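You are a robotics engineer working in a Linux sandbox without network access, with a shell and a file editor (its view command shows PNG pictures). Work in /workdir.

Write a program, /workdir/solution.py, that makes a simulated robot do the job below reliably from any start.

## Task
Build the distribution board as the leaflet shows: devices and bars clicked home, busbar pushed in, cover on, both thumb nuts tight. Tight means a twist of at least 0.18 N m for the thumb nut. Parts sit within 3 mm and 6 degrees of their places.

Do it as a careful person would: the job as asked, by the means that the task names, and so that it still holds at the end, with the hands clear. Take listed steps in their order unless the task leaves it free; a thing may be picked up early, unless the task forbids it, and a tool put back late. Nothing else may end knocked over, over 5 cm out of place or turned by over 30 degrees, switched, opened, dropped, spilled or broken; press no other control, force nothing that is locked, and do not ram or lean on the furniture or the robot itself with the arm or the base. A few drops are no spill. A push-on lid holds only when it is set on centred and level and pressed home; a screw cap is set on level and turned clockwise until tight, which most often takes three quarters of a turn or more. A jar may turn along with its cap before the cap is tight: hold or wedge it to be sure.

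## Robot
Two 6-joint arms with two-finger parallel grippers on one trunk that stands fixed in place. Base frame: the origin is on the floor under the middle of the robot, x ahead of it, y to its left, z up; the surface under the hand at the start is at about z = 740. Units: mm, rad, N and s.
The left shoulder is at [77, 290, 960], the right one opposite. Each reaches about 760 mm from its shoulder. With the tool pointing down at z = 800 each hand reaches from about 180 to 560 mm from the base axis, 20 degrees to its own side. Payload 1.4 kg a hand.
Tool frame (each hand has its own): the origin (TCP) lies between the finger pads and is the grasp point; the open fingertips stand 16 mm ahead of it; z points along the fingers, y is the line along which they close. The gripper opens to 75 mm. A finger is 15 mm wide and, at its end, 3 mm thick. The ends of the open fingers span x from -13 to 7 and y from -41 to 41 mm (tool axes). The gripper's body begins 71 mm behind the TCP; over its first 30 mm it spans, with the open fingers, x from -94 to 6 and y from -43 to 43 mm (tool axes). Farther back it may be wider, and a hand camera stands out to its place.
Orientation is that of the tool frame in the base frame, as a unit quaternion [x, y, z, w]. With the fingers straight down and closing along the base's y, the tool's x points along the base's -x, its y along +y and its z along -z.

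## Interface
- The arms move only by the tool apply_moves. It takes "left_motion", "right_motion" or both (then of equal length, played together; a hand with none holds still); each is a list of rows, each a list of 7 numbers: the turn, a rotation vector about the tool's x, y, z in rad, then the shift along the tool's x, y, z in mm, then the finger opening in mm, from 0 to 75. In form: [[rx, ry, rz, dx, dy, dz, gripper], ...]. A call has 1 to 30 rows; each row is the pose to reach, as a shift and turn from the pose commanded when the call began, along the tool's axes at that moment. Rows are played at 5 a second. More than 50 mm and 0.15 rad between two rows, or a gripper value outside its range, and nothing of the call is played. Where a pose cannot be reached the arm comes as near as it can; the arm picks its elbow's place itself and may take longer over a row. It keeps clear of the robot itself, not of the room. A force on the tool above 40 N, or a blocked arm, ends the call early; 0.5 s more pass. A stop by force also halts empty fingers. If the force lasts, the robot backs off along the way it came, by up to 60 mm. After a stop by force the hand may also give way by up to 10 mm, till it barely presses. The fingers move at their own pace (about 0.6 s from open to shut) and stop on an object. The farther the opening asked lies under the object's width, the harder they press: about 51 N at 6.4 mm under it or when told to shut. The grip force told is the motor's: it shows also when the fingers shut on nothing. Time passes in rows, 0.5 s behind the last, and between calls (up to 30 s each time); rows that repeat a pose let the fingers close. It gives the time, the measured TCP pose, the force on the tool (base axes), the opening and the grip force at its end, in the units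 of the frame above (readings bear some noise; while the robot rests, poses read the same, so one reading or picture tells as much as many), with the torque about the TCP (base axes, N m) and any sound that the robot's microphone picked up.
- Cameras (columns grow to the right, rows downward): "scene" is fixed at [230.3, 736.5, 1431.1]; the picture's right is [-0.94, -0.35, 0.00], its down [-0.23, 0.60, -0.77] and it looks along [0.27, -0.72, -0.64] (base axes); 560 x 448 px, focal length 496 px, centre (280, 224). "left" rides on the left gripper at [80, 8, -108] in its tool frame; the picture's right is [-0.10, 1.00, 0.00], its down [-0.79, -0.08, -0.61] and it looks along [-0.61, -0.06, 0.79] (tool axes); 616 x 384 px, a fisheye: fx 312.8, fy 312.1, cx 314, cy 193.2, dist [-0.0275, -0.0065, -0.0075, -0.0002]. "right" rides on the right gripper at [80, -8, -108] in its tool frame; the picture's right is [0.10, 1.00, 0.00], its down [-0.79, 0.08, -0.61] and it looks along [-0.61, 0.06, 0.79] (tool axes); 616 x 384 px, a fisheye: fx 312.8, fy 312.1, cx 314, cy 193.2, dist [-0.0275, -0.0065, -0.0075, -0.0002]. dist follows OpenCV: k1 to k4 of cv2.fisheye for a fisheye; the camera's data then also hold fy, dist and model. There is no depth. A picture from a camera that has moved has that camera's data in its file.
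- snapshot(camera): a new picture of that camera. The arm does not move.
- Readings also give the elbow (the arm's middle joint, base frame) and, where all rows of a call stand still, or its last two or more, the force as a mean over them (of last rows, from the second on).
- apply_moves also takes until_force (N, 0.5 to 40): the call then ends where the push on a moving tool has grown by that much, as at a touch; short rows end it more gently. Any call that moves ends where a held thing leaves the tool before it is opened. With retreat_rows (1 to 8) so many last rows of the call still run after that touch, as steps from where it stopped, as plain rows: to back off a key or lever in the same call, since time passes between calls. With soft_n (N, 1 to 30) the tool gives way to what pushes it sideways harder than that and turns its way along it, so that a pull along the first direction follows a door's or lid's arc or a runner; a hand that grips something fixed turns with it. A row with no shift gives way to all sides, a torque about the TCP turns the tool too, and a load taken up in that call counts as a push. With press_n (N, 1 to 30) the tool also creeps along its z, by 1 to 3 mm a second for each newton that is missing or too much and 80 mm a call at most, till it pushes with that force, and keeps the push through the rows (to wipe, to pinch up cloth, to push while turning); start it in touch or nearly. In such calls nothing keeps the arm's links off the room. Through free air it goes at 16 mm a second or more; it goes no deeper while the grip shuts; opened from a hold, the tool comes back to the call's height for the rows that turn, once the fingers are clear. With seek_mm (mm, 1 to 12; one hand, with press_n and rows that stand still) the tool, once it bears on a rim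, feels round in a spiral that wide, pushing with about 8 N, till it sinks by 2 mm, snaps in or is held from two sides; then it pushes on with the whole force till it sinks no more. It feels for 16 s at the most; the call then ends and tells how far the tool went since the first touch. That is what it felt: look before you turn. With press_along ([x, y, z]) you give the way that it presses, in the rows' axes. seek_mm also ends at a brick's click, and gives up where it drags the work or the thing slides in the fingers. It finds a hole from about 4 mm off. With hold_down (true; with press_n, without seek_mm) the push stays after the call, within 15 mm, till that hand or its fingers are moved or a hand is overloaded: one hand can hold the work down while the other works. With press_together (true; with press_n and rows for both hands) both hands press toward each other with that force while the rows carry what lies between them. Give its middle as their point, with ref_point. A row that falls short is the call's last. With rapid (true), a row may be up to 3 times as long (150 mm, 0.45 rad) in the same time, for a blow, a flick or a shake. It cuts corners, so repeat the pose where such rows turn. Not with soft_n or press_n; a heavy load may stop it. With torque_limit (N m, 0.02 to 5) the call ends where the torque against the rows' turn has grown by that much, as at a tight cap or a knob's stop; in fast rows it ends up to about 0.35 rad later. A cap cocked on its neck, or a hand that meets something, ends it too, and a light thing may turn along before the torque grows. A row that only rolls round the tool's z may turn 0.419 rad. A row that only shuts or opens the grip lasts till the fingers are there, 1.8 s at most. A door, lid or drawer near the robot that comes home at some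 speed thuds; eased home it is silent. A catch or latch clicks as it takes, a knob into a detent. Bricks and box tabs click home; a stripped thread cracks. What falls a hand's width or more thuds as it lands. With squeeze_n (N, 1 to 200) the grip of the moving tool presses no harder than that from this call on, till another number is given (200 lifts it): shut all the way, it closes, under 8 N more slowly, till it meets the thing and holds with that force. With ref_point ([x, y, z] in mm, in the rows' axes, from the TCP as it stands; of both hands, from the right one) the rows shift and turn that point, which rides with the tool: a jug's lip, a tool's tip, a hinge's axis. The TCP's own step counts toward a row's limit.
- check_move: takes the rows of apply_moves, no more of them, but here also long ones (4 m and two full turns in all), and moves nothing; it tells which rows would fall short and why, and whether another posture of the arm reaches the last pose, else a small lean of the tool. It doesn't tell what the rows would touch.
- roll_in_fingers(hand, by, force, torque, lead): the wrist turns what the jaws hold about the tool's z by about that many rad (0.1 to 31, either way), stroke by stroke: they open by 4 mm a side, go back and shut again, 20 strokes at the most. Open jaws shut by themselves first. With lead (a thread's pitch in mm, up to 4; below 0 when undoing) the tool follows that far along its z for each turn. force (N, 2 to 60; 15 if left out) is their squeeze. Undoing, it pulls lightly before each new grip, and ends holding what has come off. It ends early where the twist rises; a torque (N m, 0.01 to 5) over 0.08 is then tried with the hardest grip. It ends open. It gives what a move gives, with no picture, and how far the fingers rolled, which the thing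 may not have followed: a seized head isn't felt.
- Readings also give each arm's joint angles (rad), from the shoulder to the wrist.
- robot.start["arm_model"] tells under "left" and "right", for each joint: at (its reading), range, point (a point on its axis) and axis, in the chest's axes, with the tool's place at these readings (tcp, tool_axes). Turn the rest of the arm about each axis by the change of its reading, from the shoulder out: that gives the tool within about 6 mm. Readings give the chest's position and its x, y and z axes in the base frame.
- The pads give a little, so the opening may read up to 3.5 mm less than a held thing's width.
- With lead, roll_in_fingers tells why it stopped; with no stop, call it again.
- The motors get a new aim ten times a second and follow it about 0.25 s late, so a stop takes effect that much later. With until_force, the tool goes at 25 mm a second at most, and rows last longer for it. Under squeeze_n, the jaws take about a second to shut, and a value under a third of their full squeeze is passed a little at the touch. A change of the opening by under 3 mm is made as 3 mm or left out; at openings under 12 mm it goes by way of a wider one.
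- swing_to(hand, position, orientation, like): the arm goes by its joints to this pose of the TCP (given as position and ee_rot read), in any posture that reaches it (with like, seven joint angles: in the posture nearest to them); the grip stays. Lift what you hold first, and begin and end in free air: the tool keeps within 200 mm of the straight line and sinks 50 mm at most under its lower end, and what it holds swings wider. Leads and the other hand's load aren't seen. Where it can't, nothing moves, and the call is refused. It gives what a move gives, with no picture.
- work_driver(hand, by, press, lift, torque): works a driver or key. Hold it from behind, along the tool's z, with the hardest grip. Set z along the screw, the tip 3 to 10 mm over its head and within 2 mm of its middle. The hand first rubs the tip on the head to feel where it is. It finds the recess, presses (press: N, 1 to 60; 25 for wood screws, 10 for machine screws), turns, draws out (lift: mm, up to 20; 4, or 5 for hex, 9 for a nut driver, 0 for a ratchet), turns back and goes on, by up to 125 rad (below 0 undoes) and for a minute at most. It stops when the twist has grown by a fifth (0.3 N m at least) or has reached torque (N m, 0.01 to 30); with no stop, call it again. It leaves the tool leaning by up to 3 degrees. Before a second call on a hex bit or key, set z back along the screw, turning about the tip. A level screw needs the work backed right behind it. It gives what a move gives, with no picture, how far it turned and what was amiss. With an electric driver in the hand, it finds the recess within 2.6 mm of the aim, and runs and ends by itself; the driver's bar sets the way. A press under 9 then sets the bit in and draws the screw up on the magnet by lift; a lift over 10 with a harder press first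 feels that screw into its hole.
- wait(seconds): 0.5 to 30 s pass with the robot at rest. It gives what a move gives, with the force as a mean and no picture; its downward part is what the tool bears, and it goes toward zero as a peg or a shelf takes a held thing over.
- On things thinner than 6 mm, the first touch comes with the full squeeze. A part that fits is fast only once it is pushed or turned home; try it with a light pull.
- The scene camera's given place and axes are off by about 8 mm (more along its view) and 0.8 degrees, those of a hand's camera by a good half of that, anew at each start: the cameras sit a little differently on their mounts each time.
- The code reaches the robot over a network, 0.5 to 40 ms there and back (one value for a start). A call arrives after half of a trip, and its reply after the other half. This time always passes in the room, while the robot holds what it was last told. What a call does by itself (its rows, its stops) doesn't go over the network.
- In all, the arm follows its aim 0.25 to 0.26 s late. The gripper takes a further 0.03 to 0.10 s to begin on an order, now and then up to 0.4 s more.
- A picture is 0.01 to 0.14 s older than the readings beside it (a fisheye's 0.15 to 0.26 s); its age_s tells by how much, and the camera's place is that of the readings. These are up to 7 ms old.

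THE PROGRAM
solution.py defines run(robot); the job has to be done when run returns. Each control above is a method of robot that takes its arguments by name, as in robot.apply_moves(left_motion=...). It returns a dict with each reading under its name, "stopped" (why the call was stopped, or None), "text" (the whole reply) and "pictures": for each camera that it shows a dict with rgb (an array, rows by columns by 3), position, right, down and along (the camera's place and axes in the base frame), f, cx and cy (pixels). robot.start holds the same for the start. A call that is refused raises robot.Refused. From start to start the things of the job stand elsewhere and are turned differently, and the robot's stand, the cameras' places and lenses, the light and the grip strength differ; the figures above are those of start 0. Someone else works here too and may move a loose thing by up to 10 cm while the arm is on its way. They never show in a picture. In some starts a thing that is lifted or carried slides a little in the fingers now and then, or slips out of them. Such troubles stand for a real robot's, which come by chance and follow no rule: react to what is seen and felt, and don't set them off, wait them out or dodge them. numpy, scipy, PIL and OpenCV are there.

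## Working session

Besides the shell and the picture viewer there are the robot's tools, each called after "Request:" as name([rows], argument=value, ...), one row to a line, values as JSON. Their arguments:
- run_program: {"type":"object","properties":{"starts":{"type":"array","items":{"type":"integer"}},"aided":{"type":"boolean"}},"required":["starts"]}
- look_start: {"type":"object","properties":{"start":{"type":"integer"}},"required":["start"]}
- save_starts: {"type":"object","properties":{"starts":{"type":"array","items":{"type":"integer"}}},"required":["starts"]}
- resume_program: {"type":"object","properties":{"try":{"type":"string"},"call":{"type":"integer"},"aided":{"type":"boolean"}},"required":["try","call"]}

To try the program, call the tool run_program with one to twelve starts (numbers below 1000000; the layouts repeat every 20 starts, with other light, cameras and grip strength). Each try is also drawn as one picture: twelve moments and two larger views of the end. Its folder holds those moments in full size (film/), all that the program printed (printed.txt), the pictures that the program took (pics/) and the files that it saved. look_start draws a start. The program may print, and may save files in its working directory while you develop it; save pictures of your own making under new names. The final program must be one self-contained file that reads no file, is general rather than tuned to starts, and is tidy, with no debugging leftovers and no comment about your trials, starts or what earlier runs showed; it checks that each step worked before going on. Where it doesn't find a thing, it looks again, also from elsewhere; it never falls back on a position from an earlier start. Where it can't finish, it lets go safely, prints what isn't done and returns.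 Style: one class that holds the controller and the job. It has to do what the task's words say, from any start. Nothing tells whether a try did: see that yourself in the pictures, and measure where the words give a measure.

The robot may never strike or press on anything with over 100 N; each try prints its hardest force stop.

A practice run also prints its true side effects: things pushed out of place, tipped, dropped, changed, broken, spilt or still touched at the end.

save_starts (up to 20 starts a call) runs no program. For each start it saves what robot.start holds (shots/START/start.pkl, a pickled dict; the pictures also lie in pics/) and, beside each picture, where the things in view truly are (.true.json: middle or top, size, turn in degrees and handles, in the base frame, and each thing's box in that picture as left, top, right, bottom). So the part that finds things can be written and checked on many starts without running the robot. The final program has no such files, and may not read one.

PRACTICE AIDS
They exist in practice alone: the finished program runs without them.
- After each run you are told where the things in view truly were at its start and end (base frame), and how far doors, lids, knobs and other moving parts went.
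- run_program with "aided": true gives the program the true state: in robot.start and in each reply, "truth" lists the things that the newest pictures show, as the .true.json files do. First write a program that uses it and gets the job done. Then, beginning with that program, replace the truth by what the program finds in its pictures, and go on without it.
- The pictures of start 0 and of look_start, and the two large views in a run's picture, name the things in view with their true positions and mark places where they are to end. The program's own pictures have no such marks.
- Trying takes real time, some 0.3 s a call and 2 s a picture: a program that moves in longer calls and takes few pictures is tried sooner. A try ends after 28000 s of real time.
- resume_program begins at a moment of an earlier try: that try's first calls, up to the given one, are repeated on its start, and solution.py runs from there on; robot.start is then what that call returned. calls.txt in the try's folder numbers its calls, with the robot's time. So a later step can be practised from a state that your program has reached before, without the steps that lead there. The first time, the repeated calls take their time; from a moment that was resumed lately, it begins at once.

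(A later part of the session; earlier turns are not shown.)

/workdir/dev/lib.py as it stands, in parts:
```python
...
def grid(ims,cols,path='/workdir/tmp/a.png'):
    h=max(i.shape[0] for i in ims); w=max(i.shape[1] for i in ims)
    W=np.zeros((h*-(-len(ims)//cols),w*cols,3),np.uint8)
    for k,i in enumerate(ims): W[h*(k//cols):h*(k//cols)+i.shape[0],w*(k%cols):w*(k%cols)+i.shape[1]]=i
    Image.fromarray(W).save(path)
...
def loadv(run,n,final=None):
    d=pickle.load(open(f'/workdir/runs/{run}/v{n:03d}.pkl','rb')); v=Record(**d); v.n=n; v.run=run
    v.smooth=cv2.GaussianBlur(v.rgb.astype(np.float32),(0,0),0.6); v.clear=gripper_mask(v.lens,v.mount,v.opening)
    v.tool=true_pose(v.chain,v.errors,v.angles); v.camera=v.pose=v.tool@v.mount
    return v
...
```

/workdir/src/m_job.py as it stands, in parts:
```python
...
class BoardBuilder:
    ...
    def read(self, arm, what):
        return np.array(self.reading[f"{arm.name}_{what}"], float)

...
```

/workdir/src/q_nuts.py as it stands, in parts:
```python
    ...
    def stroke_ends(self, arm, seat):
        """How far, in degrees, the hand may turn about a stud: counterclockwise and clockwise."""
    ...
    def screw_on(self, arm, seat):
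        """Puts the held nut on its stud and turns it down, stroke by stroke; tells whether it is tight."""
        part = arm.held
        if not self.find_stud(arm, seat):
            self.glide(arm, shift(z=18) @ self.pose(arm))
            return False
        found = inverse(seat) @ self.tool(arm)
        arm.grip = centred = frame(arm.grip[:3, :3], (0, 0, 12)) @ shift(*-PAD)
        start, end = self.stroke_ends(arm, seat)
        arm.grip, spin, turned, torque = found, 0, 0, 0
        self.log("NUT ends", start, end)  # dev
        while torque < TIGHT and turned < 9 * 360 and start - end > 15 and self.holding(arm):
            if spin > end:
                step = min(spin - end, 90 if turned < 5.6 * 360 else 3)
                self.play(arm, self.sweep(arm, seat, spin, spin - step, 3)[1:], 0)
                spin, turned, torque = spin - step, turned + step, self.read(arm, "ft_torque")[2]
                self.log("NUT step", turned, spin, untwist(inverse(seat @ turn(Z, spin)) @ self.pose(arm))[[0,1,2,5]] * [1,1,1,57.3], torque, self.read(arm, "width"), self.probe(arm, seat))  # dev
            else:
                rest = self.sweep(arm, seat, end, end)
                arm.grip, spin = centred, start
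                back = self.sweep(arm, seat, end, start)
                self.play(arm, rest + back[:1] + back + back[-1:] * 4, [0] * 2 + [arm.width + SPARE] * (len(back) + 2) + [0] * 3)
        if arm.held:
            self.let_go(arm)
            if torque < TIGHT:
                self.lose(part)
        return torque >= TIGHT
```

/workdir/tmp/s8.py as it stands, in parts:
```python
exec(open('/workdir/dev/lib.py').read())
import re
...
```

Request:
resume_program(try="018_start0", call=1017, aided=true)

```text
start 0: the program crashed; ended at 1900 s after 964 calls; force stops 0; side effects: db nut2 is still touched; picture: runs/028_start0/film.png
truly, at the start (base frame, mm): comb busbar middle [634.0, -9.0, 747.0], turned -99.0 degrees; board cover middle [593.0, -426.0, 751.0], turned 4.0 degrees; main switch middle [457.0, 382.0, 758.0], turned 11.0 degrees; earth leakage breaker middle [328.0, -39.0, 758.0], turned 179.0 degrees; circuit breaker middle [635.0, 300.0, 777.0], turned -114.0 degrees; circuit breaker middle [533.0, 124.0, 777.0], turned -89.0 degrees; circuit breaker middle [350.0, 192.0, 777.0], turned -97.0 degrees; circuit breaker middle [389.0, 286.0, 777.0], turned -90.0 degrees; circuit breaker middle [349.0, 122.0, 777.0], turned -84.0 degrees; circuit breaker middle [495.0, 176.0, 777.0], turned -61.0 degrees; arrester socket middle [341.0, -409.0, 749.0], turned 178.0 degrees; end stop middle [242.0, -192.0, 745.0], turned -166.0 degrees; arrester cartridge middle [332.0, -146.0, 747.0], turned -19.0 degrees; neutral bar middle [546.0, -283.0, 747.0], turned -140.0 degrees; earth bar middle [624.0, 142.0, 747.0], turned 73.0 degrees; thumb nut middle [386.0, -252.0, 746.0], turned -71.0 degrees
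truly, at the end (base frame, mm): comb busbar middle [448.0, -94.0, 776.0], turned -90.0 degrees; board cover middle [495.0, -81.0, 809.0], turned -90.0 degrees; main switch middle [495.0, 6.0, 788.0], turned -90.0 degrees; earth leakage breaker middle [495.0, -30.0, 788.0], turned -90.0 degrees; circuit breaker middle [495.0, -57.0, 788.0], turned -90.0 degrees; circuit breaker middle [495.0, -75.0, 788.0], turned -90.0 degrees; circuit breaker middle [495.0, -93.0, 788.0], turned -90.0 degrees; circuit breaker middle [495.0, -111.0, 788.0], turned -90.0 degrees; circuit breaker middle [495.0, -129.0, 788.0], turned -90.0 degrees; circuit breaker middle [495.0, -147.0, 788.0], turned -90.0 degrees; arrester socket middle [495.0, -165.0, 782.0], turned -90.0 degrees; end stop middle [495.0, -179.0, 768.0], turned -91.0 degrees; arrester cartridge middle [495.0, -166.0, 813.0], turned -91.0 degrees; thumb nut middle [495.0, 52.0, 807.0], turned 12.0 degrees; thumb nut middle [495.0, -212.0, 807.0], turned 136.0 degrees; leaflet middle [787.0, -113.0, 873.0], turned -91.0 degrees
Traceback (most recent call last):
  File "solution.py", line 1717, in run
    b.build()
    ~~~~~~~^^
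  File "solution.py", line 1616, in build
    elif not self.advance(part):
             ~~~~~~~~~~~~^^^^^^
  File "solution.py", line 1584, in advance
    self.install(move.arm, move.seat)
    ~~~~~~~~~~~~^^^^^^^^^^^^^^^^^^^^^
  File "solution.py", line 1476, in install
    if self.screw_on(arm, board @ seat) if part.sort is NUT else self.push_in(arm, board, seat):
       ~~~~~~~~~~~~~^^^^^^^^^^^^^^^^^^^
  File "solution.py", line 1552, in screw_on
    self.play(arm, self.sweep(arm, seat, spin, spin - step, 3)[1:], 0)
    ~~~~~~~~~^^^^^^^^^^^^^^^^^^^^^^^^^^^^^^^^^^^^^^^^^^^^^^^^^^^^^^^^^
  File "solution.py", line 886, in play
    self.log_move(arm, rows, options)  # dev
    ~~~~~~~~~~~~~^^^^^^^^^^^^^^^^^^^^
  File "solution.py", line 1634, in _log_move
    if self.reading['clock']>LIMIT: raise RuntimeError('time limit')
                                    ^^^^^^^^^^^^^^^^^^^^^^^^^^^^^^^^
RuntimeError: time limit
```

```bash
cd /workdir && grep -E "NUT|SHORT|stopped|heard| grip|LOST|PLAN" runs/028_start0/log.txt | sed -E 's/ +/ /g; s/\[ /[/g; s/\.0,/,/g; s/\.00//g; s/NUT step//; s/\(\(\[495, -?[0-9]+, /z/; s/, 0\), \[\]\)//' | cut -c1-110 > tmp/n.txt; python - <<'E'
import re
L=open('/workdir/tmp/n.txt').read().splitlines()
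k=0
for l in L:
    m=re.match(r'[\d.]+ +(\d+) ',l)
    if m:
        t=int(m[1]); k+=1
        if t<2140 and k%12: continue
        if t>=2140 and k%3 and not 2180<t<2270: continue
    print(l)
E
```

```text
1162.9 PLAN thumb nut right 18.94 w 25.30 lean 0 0 skew 0 at [382. -248. 746.] [280. -80. 740.] real 12 cpu 4
1182.3 grip 0.43 36.50 [1.06 -0.05 -1.16 0.03 0.05 0. ]
1187.9 PLAN thumb nut left 10.90 w 25.30 lean 15 15 skew 0 at [278. -81. 746.] seat real 38 cpu 7
1210.1 grip 0.52 36.50 [1.12 0.05 -0.75 -0.04 1.28 -0.01]
1213.7 NUT top 10.24 [-1.88 -1.01]
1225.6 NUT ends 110 -110
1294.9  860 20 [-1.24 1.35 -1.25 0.43] 0.06 23.8 z810.0], -26
1364.5  1740 20 [-0.44 1.25 -1.33 0.32] 0.06 23.8 z808.0], 154
1391.0  2074 -94 [-0.32 -1.17 -2.18 0.92] 0.05 23.4 z807.0], 172
1408.9  2108 92 [1.43 0.73 -1.48 0.45] 0.04 23.8 z807.0], 136
1418.1  2144 56 [0.38 0.77 -1.42 1.6 ] 0.16 23.6 z807.0], 99
1420.5  2153 47 [0.33 1.44 -1.86 1.12] 0.12 23.4 z807.0], 89
1422.7  2162 38 [0.13 0.96 -1.89 1.65] 0.11 23.4 z807.0], 80
1425.0  2171 29 [0.18 0.87 -1.94 1.63] 0.13 23.4 z807.0], 71
1427.2  2180 20 [-0.02 0.68 -1.99 1.62] 0.21 23.4 z807.0], 62
1428.0  2183 17 [-0.35 0.32 -1.53 1.48] 0.20 23.4 z807.0], 59
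1428.7  2186 14 [-0.34 0.84 -1.73 1.83] 0.18 23.4 z807.0], 56
1429.5  2189 11 [-0.3 0.22 -1.65 1.8 ] 0.21 23.4 z807.0], 53
1430.2  2192 8 [-0.29 0.47 -2.05 2.11] 0.21 23.4 z806.0], 50
1431.0  2195 5 [-0.34 0.29 -2.24 1.96] 0.18 23.4 z806.0], 47
1431.7  2198 2 [-0.52 -0.16 -1.78 2.1 ] 0.16 23.4 z806.0], 44
1432.4  2201 -1 [-0.74 1.07 -1.95 1.7 ] 0.25 23.4 z806.0], 41
1433.2  2204 -4 [-0.32 -0.1 -1.67 2.05] 0.20 23.4 z806.0], 38
1433.9  2207 -7 [-0.21 -0.02 -2.07 2.17] 0.22 23.4 z806.0], 35
1434.6  2210 -10 [-0.34 -0.1 -1.8 2.04] 0.19 23.4 z806.0], 32
1435.4  2213 -13 [-0.48 0.2 -2.08 2.09] 0.23 23.4 z806.0], 29
1436.1  2216 -16 [-0.14 -0.42 -1.8 2.14] 0.27 23.4 z806.0], 26
1436.8  2219 -19 [-0.37 -0. -2.09 2.51] 0.30 23.4 z806.0], 23
1437.6  2222 -22 [-0.45 -0.03 -2.07 2.47] 0.30 23.4 z806.0], 20
1438.3  2225 -25 [-0.36 -0.32 -1.87 2.28] 0.27 23.4 z806.0], 17
1439.2  2228 -28 [-1. -0.23 -1.3 2.2 ] 0.39 23.4 z806.0], 14
1439.9  2231 -31 [-0.8 -0.37 -1.57 2.32] 0.32 23.4 z806.0], 11
1440.7  2234 -34 [-1.75 0.27 -1.26 2.13] 0.15 23.4 z806.0], 8
1441.6  2237 -37 [0.13 -1. -1.24 2.2 ] 0.29 23.4 z806.0], 5
1442.4  2240 -40 [0.38 -0.84 -1.61 2.64] 0.37 23.4 z806.0], 2
1443.1  2243 -43 [-1.14 0.03 -2.29 2.64] 0.43 23.4 z806.0], 0
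1446.3 PLAN thumb nut right 15.41 w 25.30 lean 25 25 skew 0 at [642. -291. 746.] seat real 446 cpu 13
1455.8 REPLAN inf 3.60
1455.8 PLAN thumb nut right 17.41 w 25.30 lean 30 30 skew 0 at [649. -295. 746.] seat real 455 cpu 16
1469.9 grip 0.47 41 [-0.33 -0.09 -0.81 0.1 1.37 -0.07]
1475.6 NUT top 10.60 [2.9 0.2]
1481.1 NUT ends 85 -120
1497.8  210 -5 [-2.36 0.48 0.3 0.36] 0.03 23.8 z812.0], 133
1564.3  1030 -5 [0.87 0.39 0.24 0.94] 0.05 23.4 z810.0], 46
1631.2  1850 -5 [-1.07 0.15 -0.46 1.31] 0.10 23.4 z808.0], -43
1654.5  2082 -32 [-0.16 -0.51 -0.23 1.14] 0.05 24.7 z807.0], 87
1663.4  2118 -68 [-0.34 -0.22 0.17 1.28] 0.04 24.7 z807.0], 51
1670.1  2145 -95 [0.24 -0.31 0.08 0.42] 0.06 24.7 z807.0], 23
1672.3  2154 -104 [1.11 0.39 0.28 0.38] 0.08 24.7 z807.0], 14
1674.5  2163 -113 [0.28 -0.16 -0.15 0.45] 0.10 24.7 z807.0], 5
1676.7  2170 -120 [1.07 -0.3 -0.05 0.67] 0.08 24.7 z807.0], -2
1688.2  2179 76 [-0.35 -2.06 0.85 0.44] 0.11 23.4 z806.0], 7
1689.0  2182 73 [-0.49 -1.32 0.28 0.19] -0.03 23.4 z807.0], -11
1689.8  2185 70 [0.1 -1.96 0.94 0.49] 0.12 23.4 z807.0], -14
1690.5  2188 67 [-0.22 -1.93 0.68 0.48] 0.02 23.4 z807.0], -17
1691.2  2191 64 [-0.2 -1.83 0.51 0.81] 0.09 23.4 z807.0], -19
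1692.0  2194 61 [0.68 -1.57 0.64 1.03] 0.13 23.4 z807.0], -22
1692.7  2197 58 [0.18 -1.57 0.38 0.45] 0.11 23.4 z807.0], -26
1693.4  2200 55 [-0.2 -1.61 0.51 0.26] 0.16 23.4 z807.0], -29
1694.2  2203 52 [-0.11 -1.52 0.25 0.48] 0.08 23.4 z807.0], -31
1694.9  2206 49 [0.15 -1.11 0.68 0.42] 0.07 23.4 z807.0], -34
1695.7  2209 46 [1.01 -0.83 0.61 0.51] 0.14 23.4 z807.0], -37
1696.4  2212 43 [1.06 -0.64 0.62 0.98] 0.13 23.2 z807.0], -40
1697.1  2215 40 [0.76 -0.76 0.43 0.86] 0.09 23.2 z807.0], -43
1697.8  2218 37 [1.22 -0.22 0.35 0.93] 0.09 23.2 z807.0], -46
1698.6  2221 34 [1.11 -0.05 0.26 1.18] 0.05 23.2 z807.0], -49
1699.3  2224 31 [0.96 -0.18 0.39 1.22] 0.14 23.2 z807.0], -51
1700.0  2227 28 [0.5 -0.25 0.2 1.43] 0.07 23.2 z807.0], -54
1700.8  2230 25 [0.51 -0.15 0.11 1.56] 0.08 23.2 z807.0], -57
1701.7  2233 22 [0.03 -0.56 0.22 1.23] 0.01 23.2 z807.0], -60
1702.5  2236 19 [0.92 0.32 -0.09 1.37] 0.10 23.2 z807.0], -63
1703.2  2239 16 [0.91 0.27 0.24 0.99] 0.13 23.2 z807.0], -66
1703.9  2242 13 [0.88 0.31 0.34 1.19] 0.23 23.2 z807.0], -69
1704.7  2245 10 [0.54 0.42 0.15 1.26] 0.11 23.2 z807.0], -72
1705.4  2248 7 [0.3 0.4 -0.05 1.5 ] 0.10 23.2 z807.0], -75
1706.1  2251 4 [0.38 0.35 0.07 1.66] 0.17 23.2 z807.0], -77
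1707.0  2254 1 [0.3 0.26 0.19 1.4 ] 0.23 23.2 z807.0], -81
1707.7  2257 -2 [-0.2 0.25 -0.29 1.36] 0.14 23.2 z807.0], -83
1708.4  2260 -5 [-0.08 0.53 0.03 1.41] 0.16 23.2 z807.0], -86
1709.2  2263 -8 [-0.22 0.32 -0.27 1.48] 0.13 23.2 z806.0], -89
1709.9  2266 -11 [-0.35 -0.18 -0.25 1.96] 0.17 23.2 z806.0], -92
1710.6  2269 -14 [-0.39 -0.28 -0.13 2.1 ] 0.18 23.2 z806.0], -94
1712.8  2278 -23 [-0.43 0.25 -0.26 1.89] 0.19 23.2 z806.0], -104
1715.0  2287 -32 [-0.72 0.21 -0.28 1.92] 0.16 23.2 z806.0], -113
1717.2  2296 -41 [-0.49 -0.43 -0.38 2.77] 0.23 23.2 z806.0], -119
1719.5  2305 -50 [-0.67 -0.22 -0.09 2.24] 0.16 23.2 z806.0], -129
1721.7  2314 -59 [-0.6 -0.16 -0.23 1.98] 0.30 23.2 z806.0], -138
1724.0  2323 -68 [-0.73 -0.15 0.05 2.44] 0.25 23.4 z806.0], -146
1726.2  2332 -77 [-0.4 -0.37 -0.4 2.54] 0.25 23.4 z806.0], -155
1728.3  2341 -86 [-0.92 0.03 -0.11 1.63] 0.21 23.4 z806.0], -165
1730.5  2350 -95 [-1.05 -0.1 -0.16 2.04] 0.33 23.4 z806.0], -173
1732.8  2359 -104 [-0.41 -0.05 0.07 1.6 ] 0.24 23.4 z806.0], 177
1735.0  2368 -113 [-0.32 -0.87 0.07 2.2 ] 0.38 23.4 z806.0], 169
1737.2  2375 -120 [0.94 -0.61 -0.13 2.33] 0.32 23.4 z806.0], 162
1748.5  2384 76 [-0.52 -1.89 0.64 1.67] 0.21 24.5 z806.0], 8
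1750.7  2393 67 [1.47 -1.45 0.36 0.46] -0.01 23.4 z807.0], 162
1752.9  2402 58 [1.77 -1.41 0.3 2.21] 0.25 23.2 z806.0], 158
1755.1  2411 49 [1.29 -1.35 0.39 2.49] 0.30 23.4 z806.0], 151
1757.5  2420 40 [2.19 -0.99 0.56 2.41] 0.38 23.4 z806.0], 142
1759.7  2429 31 [2.2 -0.51 0.45 3.8 ] 0.87 23.6 z806.0], 136
1761.9  2438 22 [1.61 0.21 0.13 3.46] 0.70 24.3 z806.0], 136
1764.2  2447 13 [-0.36 0.27 -0.05 2.42] 0.45 24.9 z806.0], 136
1766.4  2456 4 [-0.66 0.02 -0.14 1.8 ] 0.15 24.3 z806.0], 136
1768.7  2465 -5 [-0.17 0.67 -0.4 1.15] 0.07 23.4 z806.0], 136
1770.9  2474 -14 [-0.08 0.53 -0.41 4.44] 0.87 23.4 z806.0], 136
1773.1  2483 -23 [-1.52 0.36 -0.54 3.92] 0.70 24.3 z806.0], 136
1775.3  2492 -32 [-1.24 0.02 0.13 2.64] 0.44 24.9 z807.0], 136
1777.5  2501 -41 [0.55 0.01 0.2 1.89] 0.20 24.3 z807.0], 136
1779.8  2510 -50 [1.95 -0.08 -0.05 1.28] 0.09 23.4 z807.0], 136
1782.1  2519 -59 [2.23 0.32 -0.19 4.4 ] 0.94 23.4 z806.0], 136
1784.4  2528 -68 [0.46 -0.19 -0.32 3.32] 0.61 24.3 z806.0], 136
1786.7  2537 -77 [-1.78 -0.21 -0.23 2.25] 0.44 24.9 z806.0], 136
1788.9  2546 -86 [-1.67 0. 0.87 1.31] 0.22 24.3 z807.0], 136
1791.1  2555 -95 [0.12 -0.25 0.66 0.51] 0.25 23.4 z807.0], 136
1793.5  2564 -104 [1.52 -0.11 1.14 3.39] 0.57 23.6 z807.0], 136
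1795.7  2573 -113 [-0.27 -0.77 0.11 3.21] 0.60 24.5 z806.0], 136
1797.9  2580 -120 [-1.25 -0.8 0.18 3.03] 0.44 24.9 z806.0], 136
1809.0  2589 76 [1.03 -1.92 0.54 3.75] 0.78 23.4 z806.0], 10
1811.3  2598 67 [-0.3 -1.84 0.46 3.21] 0.65 24.3 z806.0], 136
1813.5  2607 58 [-0.87 -1.54 0.17 1.96] 0.44 24.9 z806.0], 136
1815.8  2616 49 [1.22 -1.36 0.89 0.86] 0.16 24.3 z807.0], 136
1818.0  2625 40 [3.2 -0.57 0.85 1.05] 0.06 23.4 z807.0], 136
1820.2  2634 31 [3.46 -0.47 0.14 4.01] 0.80 23.4 z806.0], 136
1822.4  2643 22 [1.72 0.1 -0.05 3.33] 0.64 24.3 z806.0], 136
1824.6  2652 13 [0.02 0.26 0.05 2.41] 0.56 24.9 z806.0], 136
1826.8  2661 4 [-1.6 0.33 -0.33 1.63] 0.25 24.3 z806.0], 136
1829.1  2670 -5 [-1.74 -0.15 0.29 0.92] 0.17 23.4 z807.0], 136
1831.3  2679 -14 [-1.91 0.31 -0.34 4.9 ] 0.81 23.4 z806.0], 136
1833.6  2688 -23 [-2.49 0.31 -0.67 4.06] 0.77 24.3 z806.0], 136
1835.8  2697 -32 [-1.43 -0.05 0.12 2.78] 0.41 24.9 z807.0], 136
1838.1  2706 -41 [0.36 0.04 0.21 1.64] 0.17 24.3 z807.0], 136
1840.4  2715 -50 [2.16 -0. 0.06 1.18] 0.04 23.4 z807.0], 136
1842.6  2724 -59 [2.18 0.34 -0.37 4.34] 0.95 23.4 z806.0], 136
1844.8  2733 -68 [0.33 0.08 -0.04 3.03] 0.62 24.3 z806.0], 136
1847.3  2742 -77 [-1.84 0.03 -0.23 2.38] 0.44 24.9 z806.0], 136
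1849.5  2751 -86 [0.14 -1.12 0.81 1.37] 0.25 24.3 z807.0], 136
1851.7  2760 -95 [0.54 -0.12 0.87 0.84] 0.10 23.4 z807.0], 136
1854.1  2769 -104 [0.02 -0.15 0.35 3.55] 0.90 23.6 z807.0], 136
1856.3  2778 -113 [0.06 -0.21 0.23 2.96] 0.69 24.5 z806.0], 136
1858.7  2785 -120 [-0.85 -0.08 0.26 2.51] 0.53 24.9 z806.0], 136
1869.8  2794 76 [-0.93 -2. 0.75 3.67] 0.84 23.4 z806.0], 12
1872.0  2803 67 [-1.97 -1.97 0.67 3.19] 0.60 24.5 z806.0], 136
1874.4  2812 58 [0.26 -1.43 0.57 2.17] 0.46 24.9 z807.0], 136
1876.6  2821 49 [0.95 -1.26 0.87 0.74] 0.15 24.3 z807.0], 136
1878.8  2830 40 [3.43 -0.47 0.71 1.08] 0.08 23.4 z807.0], 136
1881.0  2839 31 [3.38 -0.11 0.01 3.88] 0.79 23.4 z806.0], 136
1883.2  2848 22 [1.82 0.26 0.02 3.02] 0.68 24.3 z806.0], 136
1885.4  2857 13 [-0.12 0.72 -0.16 2.35] 0.53 24.9 z806.0], 136
1887.6  2866 4 [-1.73 0.96 -0.37 2. ] 0.25 24.3 z806.0], 136
1889.8  2875 -5 [-2.73 0.75 -0.03 0.86] 0.21 23.4 z806.0], 136
1892.0  2884 -14 [-2.68 0.08 -0.54 4.7 ] 0.81 23.4 z806.0], 136
1894.2  2893 -23 [-2.5 0.44 0.14 4.01] 0.65 24.3 z807.0], 136
1896.4  2902 -32 [-0.76 0.2 -0.17 2.83] 0.40 24.9 z807.0], 136
1898.6  2911 -41 [0.42 0.22 0.02 1.5 ] 0.22 24.3 z807.0], 136
```

```bash
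cd /workdir && python - <<'E'
p='/workdir/src/q_nuts.py'; s=open(p).read()
s=s.replace("step = min(spin - end, 90 if turned < 5.6 * 360 else 3)","step = min(spin - end, 3 if torque > 0.22 else 10 if turned > 5.5 * 360 else 52)")
s=s.replace("""        start, end = self.stroke_ends(arm, seat)
""","""        start, end = self.stroke_ends(arm, seat)
        start -= (start - end) % 45 * (start - end > 45)
""")
open(p,'w').write(s)
E
cat > tmp/t.py <<'E'
exec(open('/workdir/dev/lib.py').read())
run='016_start13'
ims=[]
for n in range(0,30):
    try: v=loadv(run,n)
    except Exception: break
    if n in (0,1,14,15): continue
    ims.append(cv2.resize(v.rgb,None,fx=0.5,fy=0.5,interpolation=cv2.INTER_AREA)); cv2.putText(ims[-1],str(n)+v.hand[0],(5,15),0,0.5,(255,255,0))
grid(ims[:24],4)
E
python tmp/t.py; ls -d runs/*/ | while read d; do echo $d $(ls $d | grep -c '^v0'); done | awk '$2>0' | tr '\n' ';'
```

```text
runs/008_start0/ 51;runs/008_start1/ 45;runs/008_start2/ 51;runs/008_start7/ 51;runs/011_start10/ 16;runs/011_start13/ 43;runs/012_start13/ 2;runs/016_start0/ 100;runs/016_start10/ 100;runs/016_start11/ 100;runs/016_start13/ 100;runs/017_start0/ 88;runs/018_start0/ 31;runs/022_start0/ 9;runs/023_start0/ 10;runs/024_start0/ 9;runs/025_start0/ 4;runs/026_start0/ 4;runs/027_start0/ 6;runs/028_start0/ 7;
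```

View /workdir/tmp/a.png

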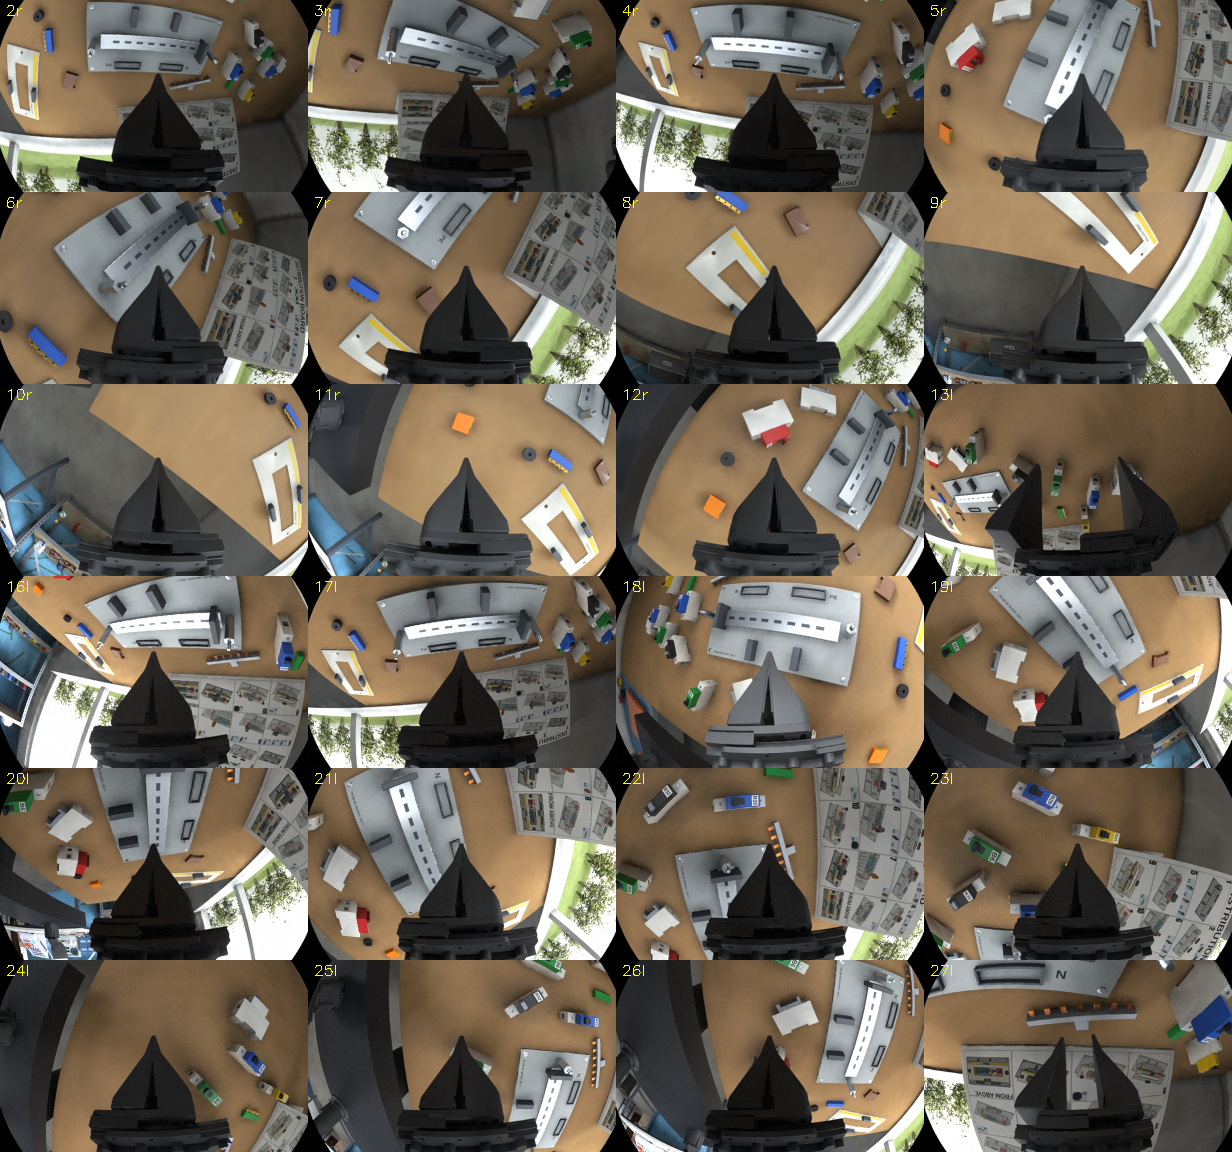

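```bash
cd /workdir && ls && wc -l src/*.py dev/*.py
```

```text
dev
pics
runs
shots
solution.py
src
start0
tmp
   181 src/a_geom.py
   134 src/b_models.py
   245 src/c_vision.py
   215 src/d_arm.py
   303 src/m_job.py
   138 src/o_plan.py
   256 src/p_handle.py
    84 src/q_nuts.py
    53 src/r_job.py
    33 dev/base0.py
    89 dev/base1.py
    21 dev/boards.py
    15 dev/build.py
    32 dev/cam.py
    26 dev/e1.py
    11 dev/e10.py
    19 dev/e11.py
    25 dev/e2.py
    33 dev/e3.py
    61 dev/e4.py
    18 dev/e5.py
    29 dev/e6.py
     8 dev/e7.py
     6 dev/e8.py
     9 dev/e9.py
    12 dev/fb2.py
    40 dev/fb3.py
    22 dev/fb4.py
    54 dev/fingfit.py
    57 dev/fingfit2.py
    23 dev/fitboard.py
    41 dev/hooks.py
    54 dev/kfit.py
     6 dev/kfit2.py
    41 dev/kfit3.py
    27 dev/kin.py
    13 dev/leaf.py
    27 dev/lensfit.py
   135 dev/lib.py
    11 dev/mont.py
    48 dev/parts0.py
    36 dev/parts1.py
    41 dev/plantest.py
     4 dev/t1.py
    12 dev/t2.py
    11 dev/truthpose.py
    18 dev/why.py
  2777 total
```

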